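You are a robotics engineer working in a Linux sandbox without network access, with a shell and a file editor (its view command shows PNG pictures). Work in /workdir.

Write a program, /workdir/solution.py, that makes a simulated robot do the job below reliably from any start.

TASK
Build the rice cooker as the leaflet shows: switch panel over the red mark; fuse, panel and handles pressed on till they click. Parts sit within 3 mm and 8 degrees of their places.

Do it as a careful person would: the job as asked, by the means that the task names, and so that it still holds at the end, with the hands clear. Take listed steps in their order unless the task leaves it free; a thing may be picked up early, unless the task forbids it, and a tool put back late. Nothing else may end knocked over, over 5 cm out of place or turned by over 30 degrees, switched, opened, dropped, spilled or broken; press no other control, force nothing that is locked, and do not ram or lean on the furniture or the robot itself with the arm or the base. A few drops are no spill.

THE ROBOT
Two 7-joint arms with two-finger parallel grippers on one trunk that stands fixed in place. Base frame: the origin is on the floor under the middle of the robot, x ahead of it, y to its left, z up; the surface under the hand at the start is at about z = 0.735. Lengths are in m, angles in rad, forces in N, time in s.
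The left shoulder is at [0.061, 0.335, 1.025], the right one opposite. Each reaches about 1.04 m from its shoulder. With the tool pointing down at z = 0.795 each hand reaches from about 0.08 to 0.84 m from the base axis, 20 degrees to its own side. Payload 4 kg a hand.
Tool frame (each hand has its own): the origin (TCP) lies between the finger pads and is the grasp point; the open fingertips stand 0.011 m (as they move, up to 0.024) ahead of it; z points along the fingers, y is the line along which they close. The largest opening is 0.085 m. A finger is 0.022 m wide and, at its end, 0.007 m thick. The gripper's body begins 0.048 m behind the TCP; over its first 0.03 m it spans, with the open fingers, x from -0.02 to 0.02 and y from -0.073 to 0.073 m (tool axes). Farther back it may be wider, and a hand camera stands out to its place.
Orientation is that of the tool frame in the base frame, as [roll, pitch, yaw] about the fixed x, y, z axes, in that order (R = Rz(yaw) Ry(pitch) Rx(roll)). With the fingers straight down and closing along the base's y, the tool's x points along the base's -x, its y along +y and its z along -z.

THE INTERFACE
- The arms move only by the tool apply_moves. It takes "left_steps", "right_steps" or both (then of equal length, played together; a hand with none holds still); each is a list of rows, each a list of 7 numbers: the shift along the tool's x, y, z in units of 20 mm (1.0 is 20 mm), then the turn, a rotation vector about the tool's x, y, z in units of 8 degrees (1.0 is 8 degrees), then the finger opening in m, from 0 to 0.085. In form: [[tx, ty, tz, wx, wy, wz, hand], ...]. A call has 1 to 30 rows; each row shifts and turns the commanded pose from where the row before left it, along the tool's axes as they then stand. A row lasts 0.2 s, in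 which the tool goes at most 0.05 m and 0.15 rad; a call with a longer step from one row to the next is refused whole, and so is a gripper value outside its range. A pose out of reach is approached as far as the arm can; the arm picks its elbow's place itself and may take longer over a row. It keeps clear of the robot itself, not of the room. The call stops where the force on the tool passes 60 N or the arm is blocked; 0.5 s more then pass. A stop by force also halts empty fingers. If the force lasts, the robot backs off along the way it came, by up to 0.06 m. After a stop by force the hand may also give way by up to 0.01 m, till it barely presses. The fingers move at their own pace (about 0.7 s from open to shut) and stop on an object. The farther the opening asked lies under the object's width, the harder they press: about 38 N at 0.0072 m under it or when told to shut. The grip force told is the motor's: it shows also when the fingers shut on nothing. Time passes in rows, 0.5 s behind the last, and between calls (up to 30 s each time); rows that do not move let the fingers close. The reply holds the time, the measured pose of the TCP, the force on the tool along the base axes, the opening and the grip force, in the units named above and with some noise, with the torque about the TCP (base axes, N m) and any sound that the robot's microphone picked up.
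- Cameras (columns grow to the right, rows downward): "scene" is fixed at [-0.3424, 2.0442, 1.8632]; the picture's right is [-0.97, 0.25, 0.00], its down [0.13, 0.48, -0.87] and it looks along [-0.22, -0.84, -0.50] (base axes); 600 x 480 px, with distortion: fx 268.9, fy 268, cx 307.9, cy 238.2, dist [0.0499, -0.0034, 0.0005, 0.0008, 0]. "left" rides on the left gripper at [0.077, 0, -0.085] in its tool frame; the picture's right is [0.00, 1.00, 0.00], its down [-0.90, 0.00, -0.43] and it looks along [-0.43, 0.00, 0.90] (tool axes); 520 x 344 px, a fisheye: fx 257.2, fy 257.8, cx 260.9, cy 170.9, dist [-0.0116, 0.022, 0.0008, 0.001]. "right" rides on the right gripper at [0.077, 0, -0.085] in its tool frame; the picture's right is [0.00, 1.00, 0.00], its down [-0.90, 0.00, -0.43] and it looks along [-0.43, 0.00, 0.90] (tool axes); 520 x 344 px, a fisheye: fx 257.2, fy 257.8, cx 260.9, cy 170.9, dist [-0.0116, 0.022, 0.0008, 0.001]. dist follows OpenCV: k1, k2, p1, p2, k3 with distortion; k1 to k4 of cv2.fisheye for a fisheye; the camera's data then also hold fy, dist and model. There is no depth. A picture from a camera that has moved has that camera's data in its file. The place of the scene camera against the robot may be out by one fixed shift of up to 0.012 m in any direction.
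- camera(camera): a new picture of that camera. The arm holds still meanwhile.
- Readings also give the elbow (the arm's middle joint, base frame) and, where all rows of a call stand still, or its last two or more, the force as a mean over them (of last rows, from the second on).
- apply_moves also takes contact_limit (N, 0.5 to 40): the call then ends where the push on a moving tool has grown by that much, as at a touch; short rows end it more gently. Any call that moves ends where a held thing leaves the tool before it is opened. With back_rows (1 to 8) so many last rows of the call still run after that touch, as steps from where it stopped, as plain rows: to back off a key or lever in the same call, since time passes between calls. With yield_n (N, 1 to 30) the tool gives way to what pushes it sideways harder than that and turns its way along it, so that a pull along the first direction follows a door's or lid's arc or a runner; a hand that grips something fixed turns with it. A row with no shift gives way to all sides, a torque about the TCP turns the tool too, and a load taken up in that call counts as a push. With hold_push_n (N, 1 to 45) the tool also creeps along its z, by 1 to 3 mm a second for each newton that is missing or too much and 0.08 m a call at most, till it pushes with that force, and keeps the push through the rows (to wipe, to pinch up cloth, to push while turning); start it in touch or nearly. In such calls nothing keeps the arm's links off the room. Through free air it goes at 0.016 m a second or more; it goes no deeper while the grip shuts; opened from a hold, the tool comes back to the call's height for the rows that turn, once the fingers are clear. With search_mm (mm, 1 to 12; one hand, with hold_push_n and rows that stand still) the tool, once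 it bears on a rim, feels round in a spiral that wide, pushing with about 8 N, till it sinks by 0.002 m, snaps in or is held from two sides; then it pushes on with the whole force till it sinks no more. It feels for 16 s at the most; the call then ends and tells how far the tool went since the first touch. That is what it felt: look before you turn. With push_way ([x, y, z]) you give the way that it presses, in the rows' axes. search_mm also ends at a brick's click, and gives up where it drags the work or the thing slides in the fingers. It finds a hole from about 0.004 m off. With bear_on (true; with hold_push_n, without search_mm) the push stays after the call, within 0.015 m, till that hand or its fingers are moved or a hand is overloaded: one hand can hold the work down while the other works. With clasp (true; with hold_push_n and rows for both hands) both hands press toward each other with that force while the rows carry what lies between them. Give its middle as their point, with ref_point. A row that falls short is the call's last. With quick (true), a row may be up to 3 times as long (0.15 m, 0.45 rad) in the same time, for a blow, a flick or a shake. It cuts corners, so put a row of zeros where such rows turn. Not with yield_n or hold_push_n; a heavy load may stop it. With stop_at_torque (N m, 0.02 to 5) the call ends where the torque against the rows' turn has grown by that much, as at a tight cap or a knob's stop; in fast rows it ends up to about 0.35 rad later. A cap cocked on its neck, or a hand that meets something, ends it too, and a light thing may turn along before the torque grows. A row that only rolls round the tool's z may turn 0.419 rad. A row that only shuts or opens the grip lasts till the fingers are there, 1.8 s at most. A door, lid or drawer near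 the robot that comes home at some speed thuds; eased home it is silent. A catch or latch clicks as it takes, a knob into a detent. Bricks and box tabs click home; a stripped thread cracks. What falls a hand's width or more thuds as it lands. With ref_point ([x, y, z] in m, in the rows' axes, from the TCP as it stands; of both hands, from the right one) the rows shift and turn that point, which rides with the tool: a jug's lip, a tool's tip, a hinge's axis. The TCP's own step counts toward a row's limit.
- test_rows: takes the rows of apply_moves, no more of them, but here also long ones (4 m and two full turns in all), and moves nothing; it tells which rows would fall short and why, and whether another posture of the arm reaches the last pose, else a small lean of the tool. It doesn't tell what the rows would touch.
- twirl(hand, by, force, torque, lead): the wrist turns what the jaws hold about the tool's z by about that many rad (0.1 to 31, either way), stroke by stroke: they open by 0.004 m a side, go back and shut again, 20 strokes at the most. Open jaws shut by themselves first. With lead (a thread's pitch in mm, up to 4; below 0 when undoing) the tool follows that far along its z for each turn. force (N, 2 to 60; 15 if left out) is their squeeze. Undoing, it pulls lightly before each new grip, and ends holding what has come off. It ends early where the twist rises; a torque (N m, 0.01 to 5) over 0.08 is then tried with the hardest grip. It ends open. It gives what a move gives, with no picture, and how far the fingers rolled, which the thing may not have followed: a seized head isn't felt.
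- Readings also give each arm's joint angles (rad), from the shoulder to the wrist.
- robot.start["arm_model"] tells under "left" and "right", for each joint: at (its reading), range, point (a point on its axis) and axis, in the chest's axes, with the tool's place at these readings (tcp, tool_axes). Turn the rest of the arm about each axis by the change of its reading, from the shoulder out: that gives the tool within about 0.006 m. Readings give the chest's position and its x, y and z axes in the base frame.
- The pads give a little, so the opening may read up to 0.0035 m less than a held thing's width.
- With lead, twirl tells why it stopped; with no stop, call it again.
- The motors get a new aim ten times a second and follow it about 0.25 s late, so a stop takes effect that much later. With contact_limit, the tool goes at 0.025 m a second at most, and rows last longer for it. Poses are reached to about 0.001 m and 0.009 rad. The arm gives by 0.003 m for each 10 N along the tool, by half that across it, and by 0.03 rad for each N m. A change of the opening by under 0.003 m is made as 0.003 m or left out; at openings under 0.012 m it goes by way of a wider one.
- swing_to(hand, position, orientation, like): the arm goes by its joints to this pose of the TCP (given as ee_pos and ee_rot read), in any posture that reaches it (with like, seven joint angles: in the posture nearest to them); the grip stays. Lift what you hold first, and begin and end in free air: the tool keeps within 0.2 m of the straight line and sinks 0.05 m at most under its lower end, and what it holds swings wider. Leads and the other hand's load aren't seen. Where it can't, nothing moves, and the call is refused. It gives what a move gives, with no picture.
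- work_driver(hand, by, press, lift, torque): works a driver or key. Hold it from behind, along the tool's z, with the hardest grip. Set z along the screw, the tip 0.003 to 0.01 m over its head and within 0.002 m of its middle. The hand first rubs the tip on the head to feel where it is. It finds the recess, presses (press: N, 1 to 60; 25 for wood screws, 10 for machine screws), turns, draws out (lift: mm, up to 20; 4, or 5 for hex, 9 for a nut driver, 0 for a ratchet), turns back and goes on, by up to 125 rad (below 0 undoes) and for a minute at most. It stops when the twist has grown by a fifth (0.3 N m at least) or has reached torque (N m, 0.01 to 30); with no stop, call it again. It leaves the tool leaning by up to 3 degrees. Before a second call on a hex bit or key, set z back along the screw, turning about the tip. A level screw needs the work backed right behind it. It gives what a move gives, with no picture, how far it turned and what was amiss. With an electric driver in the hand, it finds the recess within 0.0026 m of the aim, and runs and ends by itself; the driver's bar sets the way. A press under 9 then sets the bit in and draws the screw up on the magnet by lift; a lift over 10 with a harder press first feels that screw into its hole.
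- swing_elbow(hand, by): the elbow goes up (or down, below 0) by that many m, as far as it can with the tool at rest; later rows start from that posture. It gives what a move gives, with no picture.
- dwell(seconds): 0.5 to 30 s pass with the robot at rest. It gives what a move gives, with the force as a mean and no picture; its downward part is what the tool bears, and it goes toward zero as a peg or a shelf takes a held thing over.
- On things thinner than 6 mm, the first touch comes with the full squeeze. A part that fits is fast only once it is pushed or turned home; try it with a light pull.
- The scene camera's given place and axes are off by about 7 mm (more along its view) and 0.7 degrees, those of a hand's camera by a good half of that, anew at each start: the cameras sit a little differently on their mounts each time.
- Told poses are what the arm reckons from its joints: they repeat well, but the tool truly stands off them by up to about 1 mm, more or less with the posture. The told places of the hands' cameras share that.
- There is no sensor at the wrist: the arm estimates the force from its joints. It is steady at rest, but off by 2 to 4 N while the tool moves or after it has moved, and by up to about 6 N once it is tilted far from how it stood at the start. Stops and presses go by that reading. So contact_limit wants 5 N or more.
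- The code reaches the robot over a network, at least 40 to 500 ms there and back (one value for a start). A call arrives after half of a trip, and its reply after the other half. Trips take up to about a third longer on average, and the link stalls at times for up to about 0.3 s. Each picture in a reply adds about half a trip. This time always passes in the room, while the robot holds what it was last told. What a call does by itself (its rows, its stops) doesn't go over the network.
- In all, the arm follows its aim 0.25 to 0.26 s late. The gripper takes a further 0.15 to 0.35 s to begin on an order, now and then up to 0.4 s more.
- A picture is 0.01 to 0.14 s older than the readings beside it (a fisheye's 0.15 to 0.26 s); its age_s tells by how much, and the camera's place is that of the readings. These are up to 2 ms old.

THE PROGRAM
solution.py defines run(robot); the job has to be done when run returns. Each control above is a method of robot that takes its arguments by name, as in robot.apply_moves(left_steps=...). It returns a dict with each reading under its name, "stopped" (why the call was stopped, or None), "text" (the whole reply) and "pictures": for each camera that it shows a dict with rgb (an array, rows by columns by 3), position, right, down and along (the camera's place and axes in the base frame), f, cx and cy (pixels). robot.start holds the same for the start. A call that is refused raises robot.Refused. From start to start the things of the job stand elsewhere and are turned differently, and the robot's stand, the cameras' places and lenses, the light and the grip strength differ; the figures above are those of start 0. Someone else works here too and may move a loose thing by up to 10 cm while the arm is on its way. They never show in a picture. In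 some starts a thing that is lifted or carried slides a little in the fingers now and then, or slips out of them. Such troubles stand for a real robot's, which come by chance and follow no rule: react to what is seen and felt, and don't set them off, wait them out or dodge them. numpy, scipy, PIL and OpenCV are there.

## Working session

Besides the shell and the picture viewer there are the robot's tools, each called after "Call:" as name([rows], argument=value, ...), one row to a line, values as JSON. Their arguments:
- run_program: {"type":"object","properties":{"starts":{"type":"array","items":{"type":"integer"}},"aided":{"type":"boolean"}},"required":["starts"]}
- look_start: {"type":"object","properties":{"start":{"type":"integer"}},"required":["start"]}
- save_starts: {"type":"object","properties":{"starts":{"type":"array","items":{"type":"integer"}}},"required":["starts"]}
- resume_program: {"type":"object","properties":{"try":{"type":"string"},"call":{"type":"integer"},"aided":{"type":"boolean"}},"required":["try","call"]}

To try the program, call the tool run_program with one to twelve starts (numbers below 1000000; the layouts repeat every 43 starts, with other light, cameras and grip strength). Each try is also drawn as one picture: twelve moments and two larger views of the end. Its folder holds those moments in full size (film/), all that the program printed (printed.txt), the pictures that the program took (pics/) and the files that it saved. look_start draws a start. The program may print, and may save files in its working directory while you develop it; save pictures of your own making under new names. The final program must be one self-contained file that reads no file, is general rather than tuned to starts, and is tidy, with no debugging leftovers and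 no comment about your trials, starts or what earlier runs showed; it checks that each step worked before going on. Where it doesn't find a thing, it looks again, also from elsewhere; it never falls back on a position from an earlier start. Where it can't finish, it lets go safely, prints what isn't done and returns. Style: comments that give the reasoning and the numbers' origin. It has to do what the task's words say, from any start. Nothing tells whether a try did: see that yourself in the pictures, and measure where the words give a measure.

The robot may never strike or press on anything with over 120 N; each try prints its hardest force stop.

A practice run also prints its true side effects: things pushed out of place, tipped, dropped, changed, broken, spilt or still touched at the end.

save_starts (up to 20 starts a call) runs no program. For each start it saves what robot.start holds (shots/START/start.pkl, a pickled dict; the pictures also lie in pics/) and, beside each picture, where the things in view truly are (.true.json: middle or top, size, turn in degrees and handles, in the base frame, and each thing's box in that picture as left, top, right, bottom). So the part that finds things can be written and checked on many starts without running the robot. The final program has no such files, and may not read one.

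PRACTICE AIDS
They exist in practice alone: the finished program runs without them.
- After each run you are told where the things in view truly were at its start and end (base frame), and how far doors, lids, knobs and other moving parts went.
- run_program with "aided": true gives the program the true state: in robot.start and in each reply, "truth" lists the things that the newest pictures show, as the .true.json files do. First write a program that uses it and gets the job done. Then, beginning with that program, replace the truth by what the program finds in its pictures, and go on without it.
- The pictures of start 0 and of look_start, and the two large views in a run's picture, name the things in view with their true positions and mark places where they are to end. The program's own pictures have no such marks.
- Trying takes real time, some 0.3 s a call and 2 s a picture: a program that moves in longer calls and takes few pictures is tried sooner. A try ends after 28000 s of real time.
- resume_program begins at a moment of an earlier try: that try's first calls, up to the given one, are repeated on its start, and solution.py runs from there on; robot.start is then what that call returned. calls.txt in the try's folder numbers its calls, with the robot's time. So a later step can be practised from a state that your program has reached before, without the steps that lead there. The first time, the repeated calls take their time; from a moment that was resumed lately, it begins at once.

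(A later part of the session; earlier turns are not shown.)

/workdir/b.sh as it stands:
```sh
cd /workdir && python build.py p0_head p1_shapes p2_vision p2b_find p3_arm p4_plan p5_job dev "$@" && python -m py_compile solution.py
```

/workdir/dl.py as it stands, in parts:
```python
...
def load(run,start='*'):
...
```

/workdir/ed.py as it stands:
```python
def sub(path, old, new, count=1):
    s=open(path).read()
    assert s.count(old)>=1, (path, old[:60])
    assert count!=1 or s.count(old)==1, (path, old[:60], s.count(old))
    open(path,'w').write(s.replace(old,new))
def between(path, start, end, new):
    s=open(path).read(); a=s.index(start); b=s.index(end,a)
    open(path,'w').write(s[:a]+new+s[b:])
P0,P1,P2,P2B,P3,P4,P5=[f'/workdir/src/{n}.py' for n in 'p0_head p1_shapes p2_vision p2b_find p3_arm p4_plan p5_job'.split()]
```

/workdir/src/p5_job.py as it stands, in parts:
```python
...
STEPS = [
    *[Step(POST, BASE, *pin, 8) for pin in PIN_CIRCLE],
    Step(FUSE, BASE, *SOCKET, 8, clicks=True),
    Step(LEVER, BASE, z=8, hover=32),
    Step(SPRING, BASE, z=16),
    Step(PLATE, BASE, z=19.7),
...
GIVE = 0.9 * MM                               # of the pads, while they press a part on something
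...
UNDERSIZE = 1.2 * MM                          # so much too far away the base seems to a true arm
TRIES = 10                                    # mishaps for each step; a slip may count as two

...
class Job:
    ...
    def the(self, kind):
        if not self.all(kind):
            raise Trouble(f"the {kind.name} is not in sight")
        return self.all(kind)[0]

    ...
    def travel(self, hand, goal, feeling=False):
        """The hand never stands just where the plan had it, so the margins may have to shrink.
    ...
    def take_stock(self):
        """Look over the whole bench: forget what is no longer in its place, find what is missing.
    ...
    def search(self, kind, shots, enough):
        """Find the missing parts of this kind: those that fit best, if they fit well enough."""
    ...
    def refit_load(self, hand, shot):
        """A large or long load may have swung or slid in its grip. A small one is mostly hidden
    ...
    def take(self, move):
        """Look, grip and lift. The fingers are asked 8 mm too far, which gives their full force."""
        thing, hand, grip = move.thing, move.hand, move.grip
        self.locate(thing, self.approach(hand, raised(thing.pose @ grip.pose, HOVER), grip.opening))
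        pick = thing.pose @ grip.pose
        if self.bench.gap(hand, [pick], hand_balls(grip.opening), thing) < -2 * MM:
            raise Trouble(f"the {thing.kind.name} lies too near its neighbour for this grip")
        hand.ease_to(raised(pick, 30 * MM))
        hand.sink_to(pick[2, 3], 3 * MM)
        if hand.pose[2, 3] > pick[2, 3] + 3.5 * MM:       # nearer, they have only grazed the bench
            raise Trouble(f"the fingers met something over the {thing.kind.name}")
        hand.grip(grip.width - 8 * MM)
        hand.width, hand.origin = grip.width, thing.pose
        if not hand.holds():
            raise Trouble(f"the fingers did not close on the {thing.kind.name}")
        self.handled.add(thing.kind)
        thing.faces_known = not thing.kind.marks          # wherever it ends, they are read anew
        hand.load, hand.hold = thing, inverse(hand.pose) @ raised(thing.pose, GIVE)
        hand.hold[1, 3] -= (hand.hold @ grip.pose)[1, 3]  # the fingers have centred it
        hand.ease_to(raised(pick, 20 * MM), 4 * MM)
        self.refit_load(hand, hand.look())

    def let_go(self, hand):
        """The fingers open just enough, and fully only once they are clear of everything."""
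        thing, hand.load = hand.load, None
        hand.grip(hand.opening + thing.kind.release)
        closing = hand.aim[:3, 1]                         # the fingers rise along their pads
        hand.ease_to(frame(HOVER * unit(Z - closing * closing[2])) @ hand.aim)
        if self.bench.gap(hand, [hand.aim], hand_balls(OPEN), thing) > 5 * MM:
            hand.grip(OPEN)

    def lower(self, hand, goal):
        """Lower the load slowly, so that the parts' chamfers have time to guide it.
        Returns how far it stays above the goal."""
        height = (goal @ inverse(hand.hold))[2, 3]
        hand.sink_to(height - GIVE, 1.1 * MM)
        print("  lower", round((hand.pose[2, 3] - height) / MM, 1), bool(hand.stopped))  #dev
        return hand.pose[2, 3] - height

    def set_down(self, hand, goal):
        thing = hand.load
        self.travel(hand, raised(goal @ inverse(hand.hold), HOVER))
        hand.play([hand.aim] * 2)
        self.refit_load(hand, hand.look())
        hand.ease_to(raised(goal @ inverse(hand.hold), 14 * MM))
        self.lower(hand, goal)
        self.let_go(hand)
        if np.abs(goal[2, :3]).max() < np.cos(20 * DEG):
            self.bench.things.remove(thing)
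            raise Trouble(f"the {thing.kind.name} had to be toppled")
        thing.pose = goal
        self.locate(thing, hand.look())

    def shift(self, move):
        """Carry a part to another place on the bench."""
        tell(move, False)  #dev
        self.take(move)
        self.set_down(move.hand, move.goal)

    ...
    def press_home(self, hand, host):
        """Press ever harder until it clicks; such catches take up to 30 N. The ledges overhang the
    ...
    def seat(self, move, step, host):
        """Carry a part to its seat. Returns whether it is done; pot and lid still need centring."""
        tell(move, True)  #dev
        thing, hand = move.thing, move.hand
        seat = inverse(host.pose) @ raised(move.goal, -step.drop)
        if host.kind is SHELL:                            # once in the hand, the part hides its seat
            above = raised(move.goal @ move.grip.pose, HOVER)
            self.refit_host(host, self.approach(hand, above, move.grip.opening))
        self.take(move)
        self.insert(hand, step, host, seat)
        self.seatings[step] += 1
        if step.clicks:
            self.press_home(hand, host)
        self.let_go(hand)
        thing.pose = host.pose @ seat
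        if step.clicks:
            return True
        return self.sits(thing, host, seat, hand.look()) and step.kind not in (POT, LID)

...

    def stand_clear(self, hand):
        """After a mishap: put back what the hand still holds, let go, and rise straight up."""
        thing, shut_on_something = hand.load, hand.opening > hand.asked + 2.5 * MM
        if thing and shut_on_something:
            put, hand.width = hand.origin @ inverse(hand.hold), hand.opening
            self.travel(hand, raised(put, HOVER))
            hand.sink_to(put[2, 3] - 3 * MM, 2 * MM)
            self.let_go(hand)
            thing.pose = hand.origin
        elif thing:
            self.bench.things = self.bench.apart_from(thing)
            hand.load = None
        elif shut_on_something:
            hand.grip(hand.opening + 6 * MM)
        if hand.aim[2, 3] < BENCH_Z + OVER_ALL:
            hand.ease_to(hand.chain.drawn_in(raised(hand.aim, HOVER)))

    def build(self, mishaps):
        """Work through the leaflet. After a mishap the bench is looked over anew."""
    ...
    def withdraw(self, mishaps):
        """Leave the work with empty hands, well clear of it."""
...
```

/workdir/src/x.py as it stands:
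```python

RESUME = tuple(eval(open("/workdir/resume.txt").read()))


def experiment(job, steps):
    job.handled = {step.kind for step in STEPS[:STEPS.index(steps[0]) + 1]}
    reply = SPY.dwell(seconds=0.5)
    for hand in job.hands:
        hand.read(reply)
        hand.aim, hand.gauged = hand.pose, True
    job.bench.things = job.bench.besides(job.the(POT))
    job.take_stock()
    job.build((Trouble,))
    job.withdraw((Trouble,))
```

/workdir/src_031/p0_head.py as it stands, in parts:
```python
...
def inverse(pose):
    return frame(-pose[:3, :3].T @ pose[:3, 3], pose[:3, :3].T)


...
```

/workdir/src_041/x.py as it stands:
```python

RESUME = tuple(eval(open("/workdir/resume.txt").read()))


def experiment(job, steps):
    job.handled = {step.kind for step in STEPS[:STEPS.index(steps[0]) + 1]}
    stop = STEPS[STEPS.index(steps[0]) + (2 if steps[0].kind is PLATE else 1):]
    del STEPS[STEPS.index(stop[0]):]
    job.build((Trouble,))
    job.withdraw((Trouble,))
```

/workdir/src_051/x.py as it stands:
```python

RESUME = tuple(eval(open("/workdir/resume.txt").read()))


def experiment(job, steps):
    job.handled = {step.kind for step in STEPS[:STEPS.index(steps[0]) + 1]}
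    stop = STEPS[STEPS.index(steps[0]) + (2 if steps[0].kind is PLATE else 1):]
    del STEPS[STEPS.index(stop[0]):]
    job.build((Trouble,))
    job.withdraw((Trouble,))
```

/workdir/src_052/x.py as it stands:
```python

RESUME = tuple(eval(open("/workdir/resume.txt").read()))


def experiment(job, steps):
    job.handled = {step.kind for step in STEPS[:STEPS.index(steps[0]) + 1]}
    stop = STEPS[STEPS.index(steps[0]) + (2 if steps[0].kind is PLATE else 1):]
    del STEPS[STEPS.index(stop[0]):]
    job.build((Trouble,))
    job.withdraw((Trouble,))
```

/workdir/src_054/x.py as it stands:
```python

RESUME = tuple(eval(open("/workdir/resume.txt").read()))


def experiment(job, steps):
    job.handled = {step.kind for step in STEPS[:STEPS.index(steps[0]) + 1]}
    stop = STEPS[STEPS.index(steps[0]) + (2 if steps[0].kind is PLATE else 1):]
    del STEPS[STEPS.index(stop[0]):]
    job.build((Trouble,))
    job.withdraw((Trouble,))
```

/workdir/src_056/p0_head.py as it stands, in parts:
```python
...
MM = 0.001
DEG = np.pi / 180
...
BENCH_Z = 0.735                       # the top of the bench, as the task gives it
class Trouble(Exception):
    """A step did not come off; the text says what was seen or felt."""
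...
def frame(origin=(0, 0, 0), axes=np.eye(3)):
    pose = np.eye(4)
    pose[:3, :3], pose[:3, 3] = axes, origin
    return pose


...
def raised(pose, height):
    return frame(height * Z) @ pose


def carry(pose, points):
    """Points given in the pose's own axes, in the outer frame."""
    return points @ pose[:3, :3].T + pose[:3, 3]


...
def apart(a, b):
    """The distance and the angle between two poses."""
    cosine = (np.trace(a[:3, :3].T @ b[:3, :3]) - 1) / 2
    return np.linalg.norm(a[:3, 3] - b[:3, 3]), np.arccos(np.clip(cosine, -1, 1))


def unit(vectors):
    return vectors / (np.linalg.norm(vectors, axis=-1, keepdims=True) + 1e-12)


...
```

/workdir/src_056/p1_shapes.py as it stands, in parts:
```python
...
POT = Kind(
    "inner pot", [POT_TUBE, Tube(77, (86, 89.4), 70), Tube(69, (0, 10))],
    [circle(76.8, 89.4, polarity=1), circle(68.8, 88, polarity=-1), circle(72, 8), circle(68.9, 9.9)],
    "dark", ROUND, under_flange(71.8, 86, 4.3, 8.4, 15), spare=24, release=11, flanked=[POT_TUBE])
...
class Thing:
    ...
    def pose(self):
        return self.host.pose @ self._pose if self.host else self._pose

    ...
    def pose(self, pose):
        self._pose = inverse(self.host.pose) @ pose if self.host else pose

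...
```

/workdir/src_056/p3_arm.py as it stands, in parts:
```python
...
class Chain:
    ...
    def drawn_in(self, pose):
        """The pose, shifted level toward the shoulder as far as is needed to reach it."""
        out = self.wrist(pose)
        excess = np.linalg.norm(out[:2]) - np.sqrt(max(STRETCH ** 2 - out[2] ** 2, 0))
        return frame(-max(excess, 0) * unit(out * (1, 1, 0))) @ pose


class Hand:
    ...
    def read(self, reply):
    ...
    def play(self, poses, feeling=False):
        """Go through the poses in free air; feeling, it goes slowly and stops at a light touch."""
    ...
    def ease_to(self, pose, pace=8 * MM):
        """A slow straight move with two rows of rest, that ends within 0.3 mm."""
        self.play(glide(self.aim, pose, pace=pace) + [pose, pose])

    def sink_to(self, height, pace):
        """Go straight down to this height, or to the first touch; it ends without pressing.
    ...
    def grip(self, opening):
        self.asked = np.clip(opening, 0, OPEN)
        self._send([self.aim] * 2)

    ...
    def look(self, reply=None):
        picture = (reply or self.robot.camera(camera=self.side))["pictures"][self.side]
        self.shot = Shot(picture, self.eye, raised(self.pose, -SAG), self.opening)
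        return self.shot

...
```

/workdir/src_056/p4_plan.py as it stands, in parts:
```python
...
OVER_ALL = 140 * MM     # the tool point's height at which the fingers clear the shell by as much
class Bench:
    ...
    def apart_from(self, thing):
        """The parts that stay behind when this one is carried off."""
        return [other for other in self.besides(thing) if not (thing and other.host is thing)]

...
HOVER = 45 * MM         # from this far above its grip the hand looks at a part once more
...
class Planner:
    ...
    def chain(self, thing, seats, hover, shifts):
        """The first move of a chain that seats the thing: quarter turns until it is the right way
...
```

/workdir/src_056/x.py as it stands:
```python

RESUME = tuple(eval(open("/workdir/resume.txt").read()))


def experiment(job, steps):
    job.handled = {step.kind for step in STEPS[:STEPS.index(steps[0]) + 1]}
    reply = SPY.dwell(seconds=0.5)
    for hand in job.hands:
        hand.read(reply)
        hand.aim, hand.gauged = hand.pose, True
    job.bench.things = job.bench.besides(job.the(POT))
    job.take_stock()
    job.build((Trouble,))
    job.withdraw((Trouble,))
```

```bash
cd /workdir && cat > t116.py <<'E'
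import glob,re,numpy as np,sys
for f in sorted(glob.glob('runs/04[4-9]_start*/dev.txt')+glob.glob('runs/05[0-9]_start*/dev.txt')):
    L=open(f).read().split('\n')
    for i,l in enumerate(L):
        m=re.search(r'load (\w+) ([\d.]+)/\d+ d\[(.*?)\] r\[(.*?)\]',l)
        if m and m[1] in ('shell','plate','lid','base','pot'):
            d=np.array(m[3].split(),float); r=np.array(m[4].split(),float)
            if np.linalg.norm(d)>4.5 or np.abs(r[:2]).max()>3 or float(m[2])<0.5:
                prev=L[i-1].split()[1] if L[i-1].split()[1:] else ''
                nxt=[x.strip()[:75] for x in L[i+1:i+3]]
                print(f.split('/')[1], 'first' if prev=='loose' else 'later', l.strip()[:105], '>>', nxt[0][:70])
E
python t116.py
```

```text
044_start269 later [304] load shell 0.82/267 d[0.3 0.7 5.7] r[-0.4  0.2 -0.8] | t-e [ 0.5 -0.5 -1.6] tilt 1 >> lower -0.4 False
045_start280 first [701] load pot 0.86/189 d[ 0.1 -9.3  6.7] r[ 7.6 -0.1 -0. ] | t-e [0.1 1.5 0.2] tilt 7 >> [706] load pot 0.76/190 d[ 0.3 -1.1  0.4] r[0.9 0.  0. ] | t-e [-0.1  
045_start282 first [633] load pot 0.77/191 d[ 0.1 -6.1  5.7] r[ 5.1 -0.1 -0. ] | t-e [0.3 1.2 0.2] tilt 6 >> [638] load pot 0.77/192 d[ 0.2 -1.2 -0.1] r[0.9 0.  0. ] | t-e [0.6 1.
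046_start264 first [637] load pot 0.91/190 d[ 0.5 -4.3  2.9] r[ 3.7 -0.  -0. ] | t-e [-0.8 -0.1  0.6] tilt 4 >> [642] load pot 0.85/189 d[ 0.1 -0.7  0.3] r[0.5 0.  0. ] | t-e [-0.6  
046_start286 first [630] load pot 0.85/195 d[ 0.  -7.4  5.8] r[6.  0.3 0. ] | t-e [ 0.1  1.2 -0.4] tilt 6 >> [635] load pot 0.81/195 d[-0.  -0.7  0.1] r[0.5 0.  0. ] | t-e [ 0.2  
049_start291 first [618] load pot 0.72/187 d[ 0.5 -4.5  4.1] r[ 3.8 -0.   0. ] | t-e [0.6 1.  0.1] tilt 4 >> [623] load pot 0.75/187 d[ 0.2 -0.8  0.6] r[0.7 0.1 0. ] | t-e [0.2 0.
049_start293 first [731] load pot 0.76/193 d[ 0.1 -5.2  6.8] r[4.8 0.1 0. ] | t-e [ 0.8  0.2 -1.9] tilt 5 >> [732] apply_moves stopped in row 3 (right hand): the held thing left t
049_start293 first [781] load pot 0.86/195 d[-0.6 -6.1  5.7] r[ 5.2 -0.3 -0. ] | t-e [ 1.1  1.  -0.8] tilt 6 >> [786] load pot 0.77/196 d[ 0.1 -1.1 -0. ] r[0.8 0.  0. ] | t-e [ 1.1  
049_start303 first [660] load pot 0.84/193 d[ 0.4 -4.1  3.4] r[ 3.5 -0.  -0. ] | t-e [0.1 0.6 0.3] tilt 3 >> [665] load pot 0.80/193 d[-0.  -6.   4.5] r[4.7 0.  0. ] | t-e [ 0.   
049_start303 later [665] load pot 0.80/193 d[-0.  -6.   4.5] r[4.7 0.  0. ] | t-e [ 0.   0.2 -0.2] tilt 5 >> [665] host shell 0.91/309 d[ 0.5 -0.3  0. ] r[0.  0.  0.1] | t-e [1.2 
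049_start306 first [668] load pot 0.77/190 d[ 0.3 -5.1  3.7] r[4.2 0.1 0. ] | t-e [-0.1  0.9  0.9] tilt 4 >> [673] load pot 0.77/189 d[ 0.2 -0.9  0.5] r[0.7 0.  0. ] | t-e [-0.1  
050_start307 first [732] load pot 0.86/194 d[ 0.6 -4.   2.9] r[3.4 0.2 0. ] | t-e [-0.   0.5  1. ] tilt 4 >> [737] load pot 0.78/194 d[ 0.1 -0.7  0.2] r[ 0.6 -0.  -0. ] | t-e [-0.
050_start309 first [450] load pot 0.79/189 d[-0.2 -4.   3.3] r[ 3.4 -0.1 -0. ] | t-e [ 0.6  1.2 -0.3] tilt 4 >> [455] load pot 0.98/189 d[ 0.2 -1.1  0.5] r[1.  0.1 0. ] | t-e [-0.3  
050_start313 first [699] load pot 0.76/193 d[ 0.1 -5.3  3.8] r[4.5 0.2 0. ] | t-e [-1.5  2.3  1. ] tilt 5 >> [704] load pot 0.81/193 d[ 0.2 -1.   0.7] r[0.8 0.1 0. ] | t-e [-0.4  
050_start315 first [753] load pot 0.85/186 d[ 0.  -5.6  4.9] r[ 4.8 -0.1 -0. ] | t-e [ 0.9  0.7 -0.4] tilt 5 >> [758] load pot 0.77/187 d[ 0.3 -1.1  0.2] r[0.9 0.  0. ] | t-e [0.3 1.
050_start316 first [619] load pot 0.66/193 d[ 0.3 -3.8  7.3] r[3.7 0.5 0.1] | t-e [ 0.1  0.3 -3.3] tilt 4 >> [624] load pot 0.79/193 d[ 0.2 -1.8 -1.5] r[ 1.2 -0.2 -0. ] | t-e [-0.
050_start317 first [604] load pot 0.75/195 d[ 0.9 -4.6  4. ] r[ 3.8 -0.2 -0. ] | t-e [-0.3  0.9  0.4] tilt 4 >> [609] load pot 0.77/194 d[ 0.2 -0.7  0.5] r[0.6 0.1 0. ] | t-e [-0.2  
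050_start318 first [646] load pot 0.82/185 d[ 0.1 -4.1  3.7] r[3.5 0.1 0. ] | t-e [ 0.4  1.5 -0.2] tilt 3 >> [651] load pot 0.76/185 d[ 0.  -0.6  0.4] r[0.4 0.  0. ] | t-e [ 0.8  
051_start320 first [650] load pot 0.81/190 d[-0.6 -5.6  4.6] r[ 4.7 -0.1 -0. ] | t-e [-0.4  1.3  0.3] tilt 5 >> [655] load pot 0.77/187 d[ 0.4 -1.   0.4] r[0.8 0.1 0. ] | t-e [-0.2  
051_start324 first [648] load pot 0.84/190 d[ 0.8 -5.8  5.5] r[4.9 0.1 0. ] | t-e [ 0.2  0.6 -0.2] tilt 5 >> [653] load pot 0.78/189 d[ 0.2 -1.2  0.2] r[0.9 0.  0. ] | t-e [0.1 0.
051_start328 first [685] load pot 0.85/189 d[-0.1 -9.3  7.2] r[7.5 0.4 0. ] | t-e [ 0.5  1.4 -0.5] tilt 8 >> [690] load pot 0.79/187 d[ 0.4 -1.8  0.8] r[1.4 0.2 0. ] | t-e [-0.1  
051_start330 later [634] load pot 0.69/196 d[ 0.2 -4.6  6.8] r[4.1 0.2 0. ] | t-e [-0.8 -0.1 -2. ] tilt 5 >> [634] host shell 0.83/231 d[ 0.1 -0.5  0. ] r[ 0.   0.  -0.3] | t-e [-
052_start333 first [322] load pot 0.80/188 d[-0.4  3.7  3.7] r[-3.4 -0.2  0. ] | t-e [ 0.8 -0.5 -0. ] tilt 3 >> [328] load pot 0.97/188 d[0.  1.2 0.6] r[-0.8  0.2 -0. ] | t-e [-0.4 -
052_start333 first [613] load pot 0.91/198 d[-0.  -3.9  4.6] r[3.4 0.  0. ] | t-e [-0.2  0.3 -1.2] tilt 4 >> [618] load pot 0.72/198 d[ 0.1 -1.3 -0.2] r[1. 0. 0.] | t-e [-0.1  0.9
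053_start317 first [682] load pot 0.77/194 d[-0.2 -4.9  4.3] r[ 4.1 -0.2 -0. ] | t-e [0.1 1.8 0. ] tilt 5 >> [687] load pot 0.77/192 d[ 0.2 -0.8  0.5] r[0.7 0.  0. ] | t-e [-0.1  
053_start331 first [592] load pot 0.83/187 d[ 0.8 -3.9  3.4] r[3.4 0.1 0. ] | t-e [-0.2 -0.5 -0.4] tilt 4 >> [597] load pot 0.74/189 d[ 0.2 -0.3  0.4] r[ 0.4 -0.  -0. ] | t-e [ 0.
053_start350 first [654] load pot 0.85/188 d[ 0.3 -4.4  3.8] r[3.7 0.2 0. ] | t-e [-0.2  0.6  0.4] tilt 4 >> [659] load pot 0.79/190 d[ 0.1 -0.7  0.5] r[ 0.6  0.  -0. ] | t-e [-0.
054_start352 first [389] load shell 0.91/249 d[-0.7 -1.1  8.7] r[1.2 0.4 3.3] | t-e [ 0.7  0.3 -1. ] tilt 1 >> [394] load shell 0.87/252 d[ 0.1 -0.2  0.6] r[0.3 0.1 0. ] | t-e [ 0.5
054_start352 first [744] load pot 0.73/188 d[-0.4 -7.4  6.1] r[ 6.2 -0.1 -0. ] | t-e [-0.6  0.9 -0.5] tilt 6 >> [746] apply_moves stopped in row 7 (right hand): the held thing left t
054_start354 first [676] load pot 0.88/193 d[-0.5 -4.7  3.3] r[ 4.  -0.1 -0. ] | t-e [-0.2  0.6  0.4] tilt 4 >> [681] load pot 0.79/194 d[ 0.1 -0.9  0.5] r[0.7 0.1 0. ] | t-e [-0.6  
054_start362 first [720] load pot 0.81/194 d[ 0.1 -7.2 10.8] r[ 5.9 -0.1 -0. ] | t-e [0.1 1.  0.6] tilt 6 >> the inner pot has slipped out of the fingers; looking again
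055_start352 later [787] load pot 0.87/175 d[-2.4  1.6  3.8] r[-1.7 -2.2  0.1] | t-e [-0.3 -0.3 -0.5] tilt 3 >> lower 0.1 False
057_start375 later [230] load plate 0.89/122 d[0.9 0.3 3.4] r[-0.6  3.6 -2.1] | t-e [ 0.2  0.3 -0.8] tilt 3 >> [230] host base 0.82/111 d[0.5 0.5 0. ] r[ 0.   0.  -0.1] | t-e [-1.2 
057_start377 later [772] load pot 0.81/191 d[ 0.6 -4.   7.1] r[3.9 0.6 0. ] | t-e [-0.1  0.3  0.6] tilt 4 >> [772] host shell 0.88/304 d[ 0.4 -0.5  0. ] r[0.  0.  0.1] | t-e [0.3 
057_start393 first [429] load shell 0.82/307 d[-0.1 -1.1  8.7] r[1.2 0.  0.7] | t-e [ 0.5 -0.2 -0.7] tilt 2 >> [434] load shell 0.85/306 d[ 0.  -0.2  0.6] r[0.2 0.  0. ] | t-e [ 0.2
058_start395 first [673] load pot 0.86/198 d[-0.6 -5.5 15. ] r[ 5.  -0.1 -0. ] | t-e [-0.5  1.1  0.3] tilt 5 >> [678] load pot 0.17/198 d[0.8 0.5 0.3] r[-0.9 -0.8 -0.1] | t-e [-28.8 
058_start395 later [678] load pot 0.17/198 d[0.8 0.5 0.3] r[-0.9 -0.8 -0.1] | t-e [-28.8 -14.9   9.5] tilt 22 >> the inner pot is not in the fingers as it was taken; looking again
058_start397 later [388] load shell 0.86/304 d[-0.1 -0.5  4.8] r[0.3 0.  1. ] | t-e [ 0.5  0.4 -0.3] tilt 0 >> [388] host base 0.88/272 d[-0.4  0.4  0. ] r[0.  0.  0.2] | t-e [-1.  
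058_start402 later [615] load pot 0.78/190 d[ 1.  -4.1  6.4] r[3.9 0.9 0. ] | t-e [ 1.3  1.1 -1.2] tilt 4 >> [615] host shell 0.89/310 d[ 0.1 -0.2  0. ] r[0.  0.  0.1] | t-e [1.4 
```

```bash
cd /workdir && sed -n 150,268p src/p1_shapes.py
```

```text
        cloud = np.random.default_rng(0).uniform(self.low, self.high, (3000, 3))
        self.core = cloud[self.distance(cloud) < -0.5 * MM][:80]

    def distance(self, points):
        return np.min([solid.distance(points) for solid in self.solids], axis=0)


ROUND = 24
RED, GREEN = 0, 1
ON_SIDE, ON_END = turn(np.pi / 2 * X), turn(np.pi / 2 * Y)
HEADINGS = range(0, 360, 15)
PIN_CIRCLE = [polar(42, angle) for angle in (90, 210, 330)]
SOCKET = polar(44, 30)
THERMOSTAT = polar(44, 150)
FRONT_BLADE, FRONT_LEDGE = 91.8, 6      # radius of the blade, height of the ledge under it
SIDE_BLADE, SIDE_LEDGE = 95, 68


def pinch(x, y, degrees, width, cost=0):
    return Pinch(np.array([x, y, 0]) * MM, np.array([*polar(1, degrees), 0]), width * MM, cost)


def across(width):
    """Pinches through the axis of a round part."""
    return [pinch(0, 0, angle, width) for angle in HEADINGS if angle < 180]


def on_wall(inner, outer):
    """Pinches with one finger on either side of a ring."""
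    return [pinch(*polar((inner + outer) / 2, angle), angle, outer - inner) for angle in HEADINGS]


def under_flange(wall, flange, overhang, width, lean):
    """Pinches on a flanged rim. Upright pads would touch the flange alone, and the pot would
    swing about it; so they lean until the outer fingertip props the wall below."""
    pinches = []
    for angle in HEADINGS:
        out = np.array([*polar(1, angle), 0])
        direction = np.cos(lean * DEG) * out - np.sin(lean * DEG) * Z
        tip = wall * out + (flange - overhang / np.tan(lean * DEG)) * Z - width / 2 * direction
        pinches.append(Pinch(tip * MM, direction, width * MM, 0))
    return pinches


def patch(xs, ys, zs):
    return np.array(list(itertools.product(xs, ys, zs))) * MM


def block(name, length, width, height, colour, folds, **more):
    """Pinches through the middle, and 5 mm off it to keep the fingers farther from something.
    The edges are rounded, so they show 0.3 mm within the box."""
    box = Box((-length / 2, length / 2), (-width / 2, width / 2), (0, height))
    seen = Box(*np.add(box.spans, (0.3, -0.3)))
    pinches = [Pinch((height / 2 * Z + offset) * MM, axis, size * MM, 0.3 * offset.any())
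               for axis, size in ((X, length), (Y, width), (Z, height))
               for offset in (0 * X, *(5 * np.eye(3)), *(-5 * np.eye(3))) if offset @ axis == 0]
    return Kind(name, [box], [seen.edges()], colour, folds, pinches, **more)


# All sizes were triangulated from close pictures of the parts.
# The base's red mark, the shell's front ledge and the switch arm's bar point along -y.
SOCKET_BOX = Box((SOCKET[0] - 16.4, SOCKET[0] + 16.4), (SOCKET[1] - 9.4, SOCKET[1] + 9.4), (8, 14))
BASE = Kind(
    "base",
    [Tube(81, (0, 8)), Tube(81, (8, 16), 72), Tube(76.5, (16, 26), 72), Tube(4.8, (8, 26)),
     Tube(8, (8, 18.7), at=THERMOSTAT), *[Tube(3, (8, 18), at=pin) for pin in PIN_CIRCLE],
     SOCKET_BOX,
     Box((-9.5, -5.5), (-62, -50), (8, 18)), Box((5.5, 9.5), (-62, -50), (8, 18))],
    [circle(72.1, 25.9, polarity=-1), circle(72, 8.8, polarity=1), circle(81, 15.9),
     circle(3.6, 26, polarity=1), circle(8, 18.7, THERMOSTAT, 1),
     *[circle(2.2, 18, pin, 1) for pin in PIN_CIRCLE], SOCKET_BOX.top(1)],
    "dark", 1, across(9.6), bite=15)
POST_TUBE = Tube(7.6, (0, 22), 3.3)
POST = Kind("ceramic post", [POST_TUBE], [POST_TUBE.edges(), circle(3.4, 20.7)], "pale", ROUND,
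            across(15.2), bite=15, flanked=[POST_TUBE], flips=True, rests=[ON_SIDE])
LETTERS = patch(range(-10, 11), (-1.5, 0, 1.5), [16])
FUSE = block("thermal fuse", 26, 12, 16, "orange", 2, bite=8, rests=[ON_SIDE, ON_END],
             marks=[Mark(Z, LETTERS, LETTERS, RED, 0.17, 3 * MM)])
LEVER_FACES = [[circle(11, z), line((-4.5, -12, z), (-4.5, -67, z)), line((-4.5, -67, z), (4.5, -67, z)),
                line((4.5, -67, z), (4.5, -12, z))] for z in (0, 8)]
LEVER = Kind(
    "switch arm", [Tube(11, (0, 8), 5.5), Box((-4.5, 4.5), (-67, -9), (0, 8))],
    [*LEVER_FACES[1], circle(6.3, 8, polarity=-1)], "pale", 1,
    [pinch(0, -28, 0, 9), pinch(0, -42, 0, 9, 1), pinch(0, -55, 0, 9, 2), Pinch(4 * MM * Z, Z, 8 * MM, 0),
     *[pinch(0, 0, angle, 22, 2.5) for angle in (0, 15, -15)]], bite=6, sole=LEVER_FACES[0])
ON_EDGE = ON_END @ turn(5.6 * DEG * Z)        # the switch arm on the rim of its hub and the tip of its bar
SPRING_TUBE = Tube(8, (0, 12), 6)
SPRING = Kind("sensor spring", [SPRING_TUBE], [circle(8.05, z, polarity=1) for z in (1, 11.3)],
              "gold", ROUND, across(16), bite=9, flanked=[SPRING_TUBE], flips=True, rests=[ON_SIDE])
PIN_TOP = Kind("middle pin's top", [Tube(3.6, (9, 10))], [circle(3.6, 10, polarity=1)], "pale", ROUND)
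# A flat pad, 22 mm wide, meets the plate's bore 8.3 mm from its middle.
PLATE = Kind(
    "heating plate", [Tube(60, (11, 19), 13.8), *[Tube(3, (0, 11), at=pin) for pin in PIN_CIRCLE]],
    [circle(60.2, 19.3), circle(60, 11), circle(13.8, 18.3), *[circle(4.2, 19, pin) for pin in PIN_CIRCLE]],
    "pale", 3, on_wall(8.3, 60), bite=9, spare=8)
SENSOR_TUBE = Tube(12.4, (0, 16))
DOT = Mark(Z, patch((-6, 6), (-6, 6), [16]), patch((-1, 1), (-1, 1), [16]), GREEN, 0.3, 7 * MM)
DOT_AREA = patch(range(-4, 5, 2), range(-4, 5, 2), [16])
SENSOR = Kind("pot sensor", [SENSOR_TUBE], [SENSOR_TUBE.edges(), circle(3.8, 16, polarity=-1)], "pale",
              ROUND, across(24.8), bite=9, flanked=[SENSOR_TUBE], rests=[ON_SIDE], marks=[DOT])
SHELL_TUBE = Tube(81, (0, 100), 77)
LEDGES = [Box((-20.5, 20.5), (-100, -80), (0, FRONT_LEDGE)),
          *[Box((80 * s, 102 * s), (-15.3, 15.3), (SIDE_LEDGE - 4, SIDE_LEDGE)) for s in (-1, 1)]]
BLADES = [Box((-10, 10), (-FRONT_BLADE - 2, -FRONT_BLADE + 2), (FRONT_LEDGE, 20.6)),
          *[Box((x - 2.2, x + 2.2), (-10, 10), (SIDE_LEDGE, 78.6)) for x in (-SIDE_BLADE, SIDE_BLADE)]]
SHELL = Kind(
    "shell", [SHELL_TUBE, *LEDGES, *BLADES],
    [circle(81, 100, polarity=1), circle(77, 99.7, polarity=-1), circle(81, 0), circle(77, 1),
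     *[box.top(-1) for box in LEDGES], *[box.top(1) for box in BLADES]],
    "pale", 1, on_wall(76.2, 81), bite=20, spare=20, flanked=[SHELL_TUBE])
LAMPS = Mark(-Y, patch((-12, -10, 10, 12), [-8], (46, 48)), patch((-19, -2, 2, 19), [-8], (46, 48)),
             GREEN, 0.4, 8 * MM)
# Seen at a slant, the slot's lit wall is as bright as the face; only a strip of it is dark.
SLOT = Mark(-Z, patch((-19, -17, 17, 19), [0], [0]), patch((-7, -3, 3, 7), [0], [0]),
            RED, 0.24, 8 * MM, 0, np.arange(-3, 4) * MM)
PANEL = block("switch panel", 46, 16, 56, "red", 1, bite=20, rests=[ON_SIDE, ON_END], marks=[LAMPS, SLOT])
HANDLE = block("side handle", 46, 22, 17, "dark", 2, bite=11, rests=[ON_SIDE, ON_END], marks=[SLOT])
POT_TUBE = Tube(71.8, (7, 88), 68.7)
POT = Kind(
```

```bash
cd /workdir && cp -r src src_058 && cat > e43.py <<'E'
from ed import *
sub(P5, '''        hand.ease_to(raised(pick, 20 * MM), 4 * MM)
        self.refit_load(hand, hand.look())

    def let_go(self, hand):
        """The fingers open just enough, and fully only once they are clear of everything."""
        thing, hand.load = hand.load, None
        hand.grip(hand.opening + thing.kind.release)
''', '''        hand.ease_to(raised(pick, 20 * MM), 4 * MM)
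        self.refit_load(hand, hand.look())
        # An edge that has stayed on the bench means a grip too shallow to hold it once it hangs free.
        if carry(thing.pose - hand.origin, thing.kind.skin)[:, 2].min() < 5 * MM:
            raise Trouble(f"the {thing.kind.name} has not come up with the hand")

    def let_go(self, hand, thing):
        """The fingers open just enough, and fully only once they are clear of everything."""
        hand.load = None
        hand.grip(hand.opening + thing.kind.release)
''')
sub(P5, '''        self.lower(hand, goal)
        self.let_go(hand)
''', '''        self.lower(hand, goal)
        self.let_go(hand, thing)
''')
sub(P5, '''            self.press_home(hand, host)
        self.let_go(hand)
''', '''            self.press_home(hand, host)
        self.let_go(hand, thing)
''')
sub(P5, '''                    self.let_go(hand)
''', '''                    self.let_go(hand, hand.load)
''')
between(P5, '''    def stand_clear(self, hand):''', '''        elif thing:
            self.bench.things = self.bench.apart_from(thing)''', '''    def stand_clear(self, hand):
        """After a mishap: put back what the hand still holds, let go, and rise straight up."""
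        thing, shut_on_something = hand.load, hand.opening > hand.asked + 1.5 * MM
        if thing and shut_on_something:
            self.put_back(hand)
''')
sub(P5, '''    def shift(self, move):
''', '''    def put_back(self, hand):
        """Set the load down where it was taken; by touch, since it may have slid or swung.
        The pot may even swing until it hangs by its flange, its whole diagonal under the fingers."""
        thing, put, hand.width = hand.load, hand.origin @ inverse(hand.hold), hand.opening
        aside, twist = np.linalg.norm((thing.pose - hand.origin)[:2, 3]), apart(thing.pose, hand.origin)[1]
        if aside > 15 * MM or twist > 10 * DEG:           # else it has only just been lifted
            level = put[2, 3] + HOVER
            if thing.kind is POT:
                level = BENCH_Z + OVER_ALL + 2 * POT.reach
                hand.ease_to(hand.chain.drawn_in(raised(hand.aim, level - hand.aim[2, 3])))
            self.travel(hand, hand.chain.drawn_in(raised(put, level - put[2, 3])))
        hand.sink_to(put[2, 3] - 3 * MM, 2 * MM)
        print("  put back", round(aside / MM), round((hand.pose[2, 3] - put[2, 3]) / MM), hand.opening)  #dev
        if thing.kind is POT and hand.pose[2, 3] > put[2, 3] + 2 * POT.bite:
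            self.stand_up(hand, raised(put, POT.bite), hand.origin)
        self.let_go(hand, thing)
        thing.pose = hand.origin

    def stand_up(self, hand, end, rest):
        """A load that hangs by its rim has touched down with its far edge. An arc about the place
        where that edge was before brings it upright into its old rest."""
        hand.load, across = None, 2 * (rest - end)[:3, 3] * (1, 1, 0)         # the fingers are pried apart
        radius, edge = np.linalg.norm(across + (BENCH_Z - end[2, 3]) * Z), end[:3, 3] + across
        tilts = np.arccos(np.minimum((np.array([hand.pose[2, 3], end[2, 3]]) - BENCH_Z) / radius, 1))
        arc = [frame(np.r_[edge[:2], BENCH_Z] + radius * (np.cos(tilt) * Z - np.sin(tilt) * unit(across)),
                     hand.aim[:3, :3]) for tilt in np.linspace(*tilts, 25)]
        hand.ease_to(raised(hand.aim, 10 * MM))
        hand.ease_to(raised(arc[0], hand.aim[2, 3] - arc[0][2, 3]))
        hand.play(arc)
        hand.sink_to(BENCH_Z, 2 * MM)

    def shift(self, move):
''')
E
python e43.py && sed -n 118,150p src/p1_shapes.py && sed -n 1,83p src/p0_head.py && cat build.py
```

```text
    """A sort of part, upright, with the origin in the middle of its underside.

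    solids:  what the hand must keep clear of, and what hides other things
    edges:   what the cameras see of it; flanked are the tubes whose sides show as well
    folds:   how many turns about its axis leave it the same; a round part counts as having 24
    flips:   whether it is the same upside down
    pinches: where the fingers may close
    bite:    how far under its top the fingertips may reach, in mm
    rests:   the ways it can lie on the bench besides upright
    spare:   how much wider than the part the fingers come down, in mm
    release: how far they open to let it go, in mm
    marks:   what tells apart the faces that its outline leaves alike
    sole:    edges of its underside that show well only when it does not lie on them
    """

    def __init__(self, name, solids, edges, colour, folds, pinches=(), bite=0, spare=12, release=6,
                 flanked=(), flips=False, rests=(), marks=(), sole=()):
        self.name, self.solids, self.colour = name, solids, colour
        self.flanked, self.marks, self.sole = flanked, marks, sole
        self.edges = np.vstack(edges)
        self.low = np.min([solid.low for solid in solids], axis=0)
        self.high = np.max([solid.high for solid in solids], axis=0)
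        self.middle = np.r_[0, 0, self.high[2] / 2]
        self.folds, self.round, self.rests = folds, folds == ROUND, [np.eye(3), *rests]
        self.alike = [spin(2 * np.pi * i / folds) for i in range(folds)]
        if flips:
            over = frame(2 * self.middle, turn(np.pi * X))
            self.alike += [pose @ over for pose in self.alike]
        self.pinches, self.bite, self.spare, self.release = pinches, bite * MM, spare * MM, release * MM
        # The skin is a set of points on its edges, the core one of points within it.
        self.skin = np.vstack([solid.edges()[::2, :3] for solid in solids])
        self.reach = np.linalg.norm(self.skin - self.middle, axis=1).max()
        cloud = np.random.default_rng(0).uniform(self.low, self.high, (3000, 3))
"""Build the rice cooker of the leaflet, part by part.

The program keeps a model of the bench: every part is a few boxes and tubes with a pose.
The hand cameras find the parts by their outlines and colours, and each pose is fitted
anew just before the part is gripped or something is put on it. A small planner chooses
hand, grip and way so that nothing is touched; a part that lies on its side, or that no
single grip can bring to its seat, is first stood on a free spot of the bench. Every part
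is seen in its seat, or heard to click, before the next one is fetched. After any mishap the
whole bench is looked over again and the step begins anew.

Lengths are in metres (MM turns millimetres into them), poses are 4 x 4 matrices in the
robot's base frame.
"""
import heapq
import itertools
from collections import Counter, namedtuple
from contextlib import contextmanager, suppress
from functools import cache, cached_property

import cv2
import numpy as np
from numpy.linalg import inv as inverse
from scipy.spatial.transform import Rotation

MM = 0.001
DEG = np.pi / 180
X, Y, Z = np.eye(3)
BENCH_Z = 0.735                       # the top of the bench, as the task gives it


class Trouble(Exception):
    """A step did not come off; the text says what was seen or felt."""


# ---------------------------------------------------------------- poses

def turn(vector):
    """The rotation matrix of a rotation vector."""
    return cv2.Rodrigues(np.asarray(vector, float))[0]


def turn_vector(matrix):
    return Rotation.from_matrix(matrix).as_rotvec()


def frame(origin=(0, 0, 0), axes=np.eye(3)):
    pose = np.eye(4)
    pose[:3, :3], pose[:3, 3] = axes, origin
    return pose


def spin(angle):
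    return frame(axes=turn(angle * Z))


def raised(pose, height):
    return frame(height * Z) @ pose


def carry(pose, points):
    """Points given in the pose's own axes, in the outer frame."""
    return points @ pose[:3, :3].T + pose[:3, 3]


def nudged(pose, step, axes, pivot):
    """The pose shifted by step[:3] and turned about the pivot by step[3:], both in these axes."""
    rotation = turn(axes @ step[3:])
    return frame(pivot - rotation @ pivot + axes @ step[:3], rotation) @ pose


def apart(a, b):
    """The distance and the angle between two poses."""
    cosine = (np.trace(a[:3, :3].T @ b[:3, :3]) - 1) / 2
    return np.linalg.norm(a[:3, 3] - b[:3, 3]), np.arccos(np.clip(cosine, -1, 1))


def unit(vectors):
    return vectors / (np.linalg.norm(vectors, axis=-1, keepdims=True) + 1e-12)


def polar(radius, degrees):
    return radius * np.cos(degrees * DEG), radius * np.sin(degrees * DEG)

import sys
parts=sys.argv[1:]
text=''.join(open(f'/workdir/src/{p}.py').read() for p in parts)
if 'dev' not in parts:
    text=''.join(l for l in text.splitlines(True) if not l.rstrip().endswith('#dev'))
open('/workdir/solution.py','w').write(text)
```

```bash
cd /workdir && cat > e44.py <<'E'
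from ed import *
between(P5, '''        if thing.kind is POT and hand.pose[2, 3] > put[2, 3] + 2 * POT.bite:''', '''    def shift(self, move):''', '''        if thing.kind is POT and hand.pose[2, 3] > put[2, 3] + 2 * FLANGE_SLIDE:
            self.stand_up(hand, raised(put, FLANGE_SLIDE), hand.origin)
        self.let_go(hand, thing)
        thing.pose = hand.origin

    def stand_up(self, hand, end, rest):
        """A load that hangs by its rim has touched down with its far edge. An arc about the place
        where that edge was before brings it upright into its old rest."""
        hand.load = None                                  # on the way it pries the fingers apart
        across = 2 * (rest - end)[:3, 3] * (1, 1, 0)
        edge = np.r_[end[:2, 3], BENCH_Z] + across
        radius = np.linalg.norm(end[:3, 3] - edge)
        tilts = np.arccos(np.minimum((np.array([hand.pose[2, 3], end[2, 3]]) - BENCH_Z) / radius, 1))
        arc = [frame(edge + radius * (np.cos(tilt) * Z - np.sin(tilt) * unit(across)), hand.aim[:3, :3])
               for tilt in np.linspace(*tilts, 25)]
        hand.ease_to(raised(hand.aim, 10 * MM))
        hand.ease_to(raised(arc[0], hand.aim[2, 3] - arc[0][2, 3]))
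        hand.play(arc, feeling=True)
        hand.sink_to(BENCH_Z, 2 * MM)

''')
sub(P5, '''TRIES = 10  ''', '''FLANGE_SLIDE = 16 * MM                        # the pot's flange lies so far above the fingertips
TRIES = 10  ''')
E
python e44.py && cp src/x.py x_jam.py && cp x_old.py src/x.py && echo '("058_start395", 657)' > resume.txt && sh b.sh x && awk 'length>108 && !/#dev/' src/p*.py; sed -n 650,682p runs/058_start395/calls.txt | cut -c1-150
```

```text
650 1345.8 s apply_moves
651 1346.1 s camera
652 1352.7 s apply_moves
653 1353.0 s camera
654 1354.3 s apply_moves
655 1355.8 s apply_moves
656 1356.2 s camera
657 1358.7 s swing_elbow
658 1361.5 s apply_moves
659 1361.8 s camera
660 1363.1 s apply_moves
661 1364.5 s apply_moves
662 1364.8 s camera
663 1367.8 s apply_moves
664 1368.2 s camera
665 1369.5 s apply_moves
666 1370.6 s apply_moves
667 1372.1 s apply_moves
668 1372.5 s camera
669 1374.4 s apply_moves
670 1377.5 s apply_moves
671 1379.4 s apply_moves
672 1381.8 s apply_moves
673 1382.1 s camera
674 1385.0 s apply_moves
675 1387.0 s apply_moves
676 1388.1 s apply_moves
677 1389.6 s apply_moves
678 1389.9 s camera
679 1393.5 s apply_moves
680 1396.5 s dwell
681 1398.5 s apply_moves
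682 1400.0 s apply_moves
```

```bash
cd /workdir && cat > src/x.py <<'E'

RESUME = tuple(eval(open("/workdir/resume.txt").read()))


def experiment(job, steps):
    job.handled = {step.kind for step in STEPS[:STEPS.index(steps[0]) + 1]}
    reply = SPY.dwell(seconds=0.5)
    for hand in job.hands:
        hand.read(reply)
        hand.aim, hand.gauged = hand.pose, True
    log = pickle.load(open(f"/workdir/runs/{RESUME[0]}/log.pkl", "rb"))
    hand, pot = job.right, job.the(POT)
    at = log[RESUME[2]][2]
    grip = frame(at["right_ee_pos"], Rotation.from_euler("xyz", at["right_ee_rot"]).as_matrix())
    hand.load, hand.origin, hand.hold, hand.width, hand.asked = pot, pot.pose, inverse(grip) @ raised(pot.pose, GIVE), 8.4 * MM, 0.4 * MM
    pot.pose = hand.pose @ hand.hold
    with suppress(Trouble):
        job.refit_load(hand, hand.look())
    print("rise", carry(pot.pose - hand.origin, POT.skin)[:, 2].min())
    for _ in range(4):
        try:
            job.stand_clear(hand)
            break
        except Trouble as trouble:
            print("x", trouble)
    job.take_stock()
    job.build((Trouble,))
    job.withdraw((Trouble,))
E
echo '("058_start395", 657, 671)' > resume.txt && sh b.sh x
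```

```text
(no output)
```

Call:
resume_program(try="058_start395", call=678, aided=true)

```text
start 395: the program crashed; ended at 1390 s after 0 calls; force stops 0; side effects: rc pot is still touched; picture: runs/059_start395/film.png
truly, at the start (base frame, m): rice cooker base middle [0.667, -0.092, 0.748], turned -85.0 degrees; ceramic post middle [0.703, -0.248, 0.746], turned 163.0 degrees; ceramic post middle [0.525, 0.036, 0.746], turned -56.0 degrees; ceramic post middle [0.625, 0.025, 0.746], turned -84.0 degrees; switch arm middle [0.53, -0.102, 0.739], turned 35.0 degrees; sensor spring middle [0.663, -0.226, 0.741], turned 81.0 degrees; heating plate middle [0.411, 0.12, 0.745], turned 42.0 degrees; pot sensor middle [0.793, -0.138, 0.743], turned -96.0 degrees; rice cooker shell middle [0.751, 0.13, 0.785], turned -90.0 degrees; inner pot middle [0.74, -0.359, 0.78], turned -85.0 degrees; rice cooker lid middle [0.464, -0.278, 0.756], turned -102.0 degrees; switch panel middle [0.77, -0.222, 0.743], turned -40.0 degrees; side handle middle [0.59, 0.185, 0.744], turned -179.0 degrees; side handle middle [0.424, -0.14, 0.744], turned -143.0 degrees; steel thumb nut middle [0.53, 0.313, 0.741], turned -90.0 degrees; steel thumb nut middle [0.585, 0.313, 0.741], turned -90.0 degrees
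truly, at the end (base frame, m): rice cooker base middle [0.668, -0.092, 0.748], turned -84.0 degrees; ceramic post middle [0.651, -0.13, 0.754], turned 169.0 degrees; ceramic post middle [0.644, -0.058, 0.754], turned -50.0 degrees; ceramic post middle [0.71, -0.088, 0.754], turned -78.0 degrees; switch arm middle [0.639, -0.095, 0.747], turned -85.0 degrees; sensor spring middle [0.668, -0.092, 0.757], turned 85.0 degrees; heating plate middle [0.668, -0.092, 0.764], turned 36.0 degrees; pot sensor middle [0.668, -0.092, 0.771], turned -94.0 degrees; rice cooker shell middle [0.66, -0.094, 0.801], turned -82.0 degrees; inner pot middle [0.661, -0.122, 0.9], turned -85.0 degrees; rice cooker lid middle [0.464, -0.278, 0.756], turned -102.0 degrees; switch panel middle [0.579, -0.106, 0.787], turned -82.0 degrees; side handle middle [0.656, 0.001, 0.83], turned 99.0 degrees; side handle middle [0.682, -0.186, 0.83], turned -82.0 degrees; motor end bell middle [0.575, 0.393, 0.754], turned 0.0 degrees; motor stator middle [0.575, 0.478, 0.753], turned 0.0 degrees
SPY, pickle.load(open(f"/workdir/runs/{RESUME[0]}/snaps.pkl", "rb"))[RESUME[1]]))
                             ~~~~~~~~~~~~~~~~~~~~~~~~~~~~~~~~~~~~~~~~~~~~~~~~~~~~~~~~~~~~~~~^^^^^^^^^^^
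KeyError: 657

Traceback (most recent call last):
  File "solution.py", line 2637, in run
    real("end", SPY.calls, round(SPY.now), "left", len(JOB.steps_left()))
                                                       ^^^
NameError: name 'JOB' is not defined. Did you mean: 'Job'?
```

```bash
cd /workdir && python -c "
import pickle;print(list(pickle.load(open('runs/058_start395/snaps.pkl','rb')))[-6:]); print(list(pickle.load(open('runs/054_start362/snaps.pkl','rb')))[-8:])"; grep -n "inner pot" runs/054_start362/dev.txt | head
```

```text
[452, 494, 505, 550, 598, 656]
[506, 516, 555, 566, 590, 632, 690, 703]
3:   still inner pot [   0.94 1023.  ]
108:   still inner pot [  0.89 645.  ]
142:   still inner pot [  0.92 832.  ]
301:[704] t=1266 inner pot SEAT right w8 [ 714. -359.  780.] h-135 l25 -> [ 608. -125.  780.] h-132 l25
307:the inner pot has slipped out of the fingers; looking again
310:  search inner pot [(0.32, 601, -122, 819, 0)]
313:  search inner pot [(0.35, 609, -123, 819, 0), (0.09, 602, -306, 780, 0)]
314:the inner pot is not in sight; looking again
317:  search inner pot [(0.28, 613, -122, 819, 0), (0.14, 619, -306, 780, 0)]
320:  search inner pot [(0.36, 609, -123, 819, 0)]
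```

```bash
cd /workdir && echo '("058_start395", 656, 671)' > resume.txt && sh b.sh x
```

```text
(no output)
```

Call:
resume_program(try="058_start395", call=678, aided=true)

```text
start 395: the program ran to its end; ended at 1890 s after 250 calls; force stops 0; side effects: none; picture: runs/060_start395/film.png
truly, at the start (base frame, m): rice cooker base middle [0.667, -0.092, 0.748], turned -85.0 degrees; ceramic post middle [0.703, -0.248, 0.746], turned 163.0 degrees; ceramic post middle [0.525, 0.036, 0.746], turned -56.0 degrees; ceramic post middle [0.625, 0.025, 0.746], turned -84.0 degrees; switch arm middle [0.53, -0.102, 0.739], turned 35.0 degrees; sensor spring middle [0.663, -0.226, 0.741], turned 81.0 degrees; heating plate middle [0.411, 0.12, 0.745], turned 42.0 degrees; pot sensor middle [0.793, -0.138, 0.743], turned -96.0 degrees; rice cooker shell middle [0.751, 0.13, 0.785], turned -90.0 degrees; inner pot middle [0.74, -0.359, 0.78], turned -85.0 degrees; rice cooker lid middle [0.464, -0.278, 0.756], turned -102.0 degrees; switch panel middle [0.77, -0.222, 0.743], turned -40.0 degrees; side handle middle [0.59, 0.185, 0.744], turned -179.0 degrees; side handle middle [0.424, -0.14, 0.744], turned -143.0 degrees; steel thumb nut middle [0.53, 0.313, 0.741], turned -90.0 degrees; steel thumb nut middle [0.585, 0.313, 0.741], turned -90.0 degrees
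truly, at the end (base frame, m): rice cooker base middle [0.668, -0.092, 0.748], turned -84.0 degrees; heating plate middle [0.668, -0.092, 0.764], turned 36.0 degrees; pot sensor middle [0.668, -0.093, 0.771], turned -94.0 degrees; rice cooker shell middle [0.659, -0.093, 0.801], turned -82.0 degrees; inner pot middle [0.668, -0.092, 0.818], turned -98.0 degrees; rice cooker lid middle [0.668, -0.092, 0.877], turned -108.0 degrees; switch panel middle [0.577, -0.105, 0.787], turned -82.0 degrees; side handle middle [0.655, 0.001, 0.83], turned 99.0 degrees; side handle middle [0.681, -0.186, 0.83], turned -82.0 degrees; motor end bell middle [0.575, 0.393, 0.754], turned 0.0 degrees; motor stator middle [0.575, 0.478, 0.753], turned 0.0 degrees; steel thumb nut middle [0.53, 0.313, 0.741], turned -90.0 degrees; steel thumb nut middle [0.585, 0.313, 0.741], turned -90.0 degrees; front fan guard middle [0.75, 0.371, 0.754], turned 0.0 degrees; motor rotor middle [0.805, 0.508, 0.8], turned -90.0 degrees; guard cap middle [0.805, 0.581, 0.742], turned -90.0 degrees
end 906 1889 left 0
```

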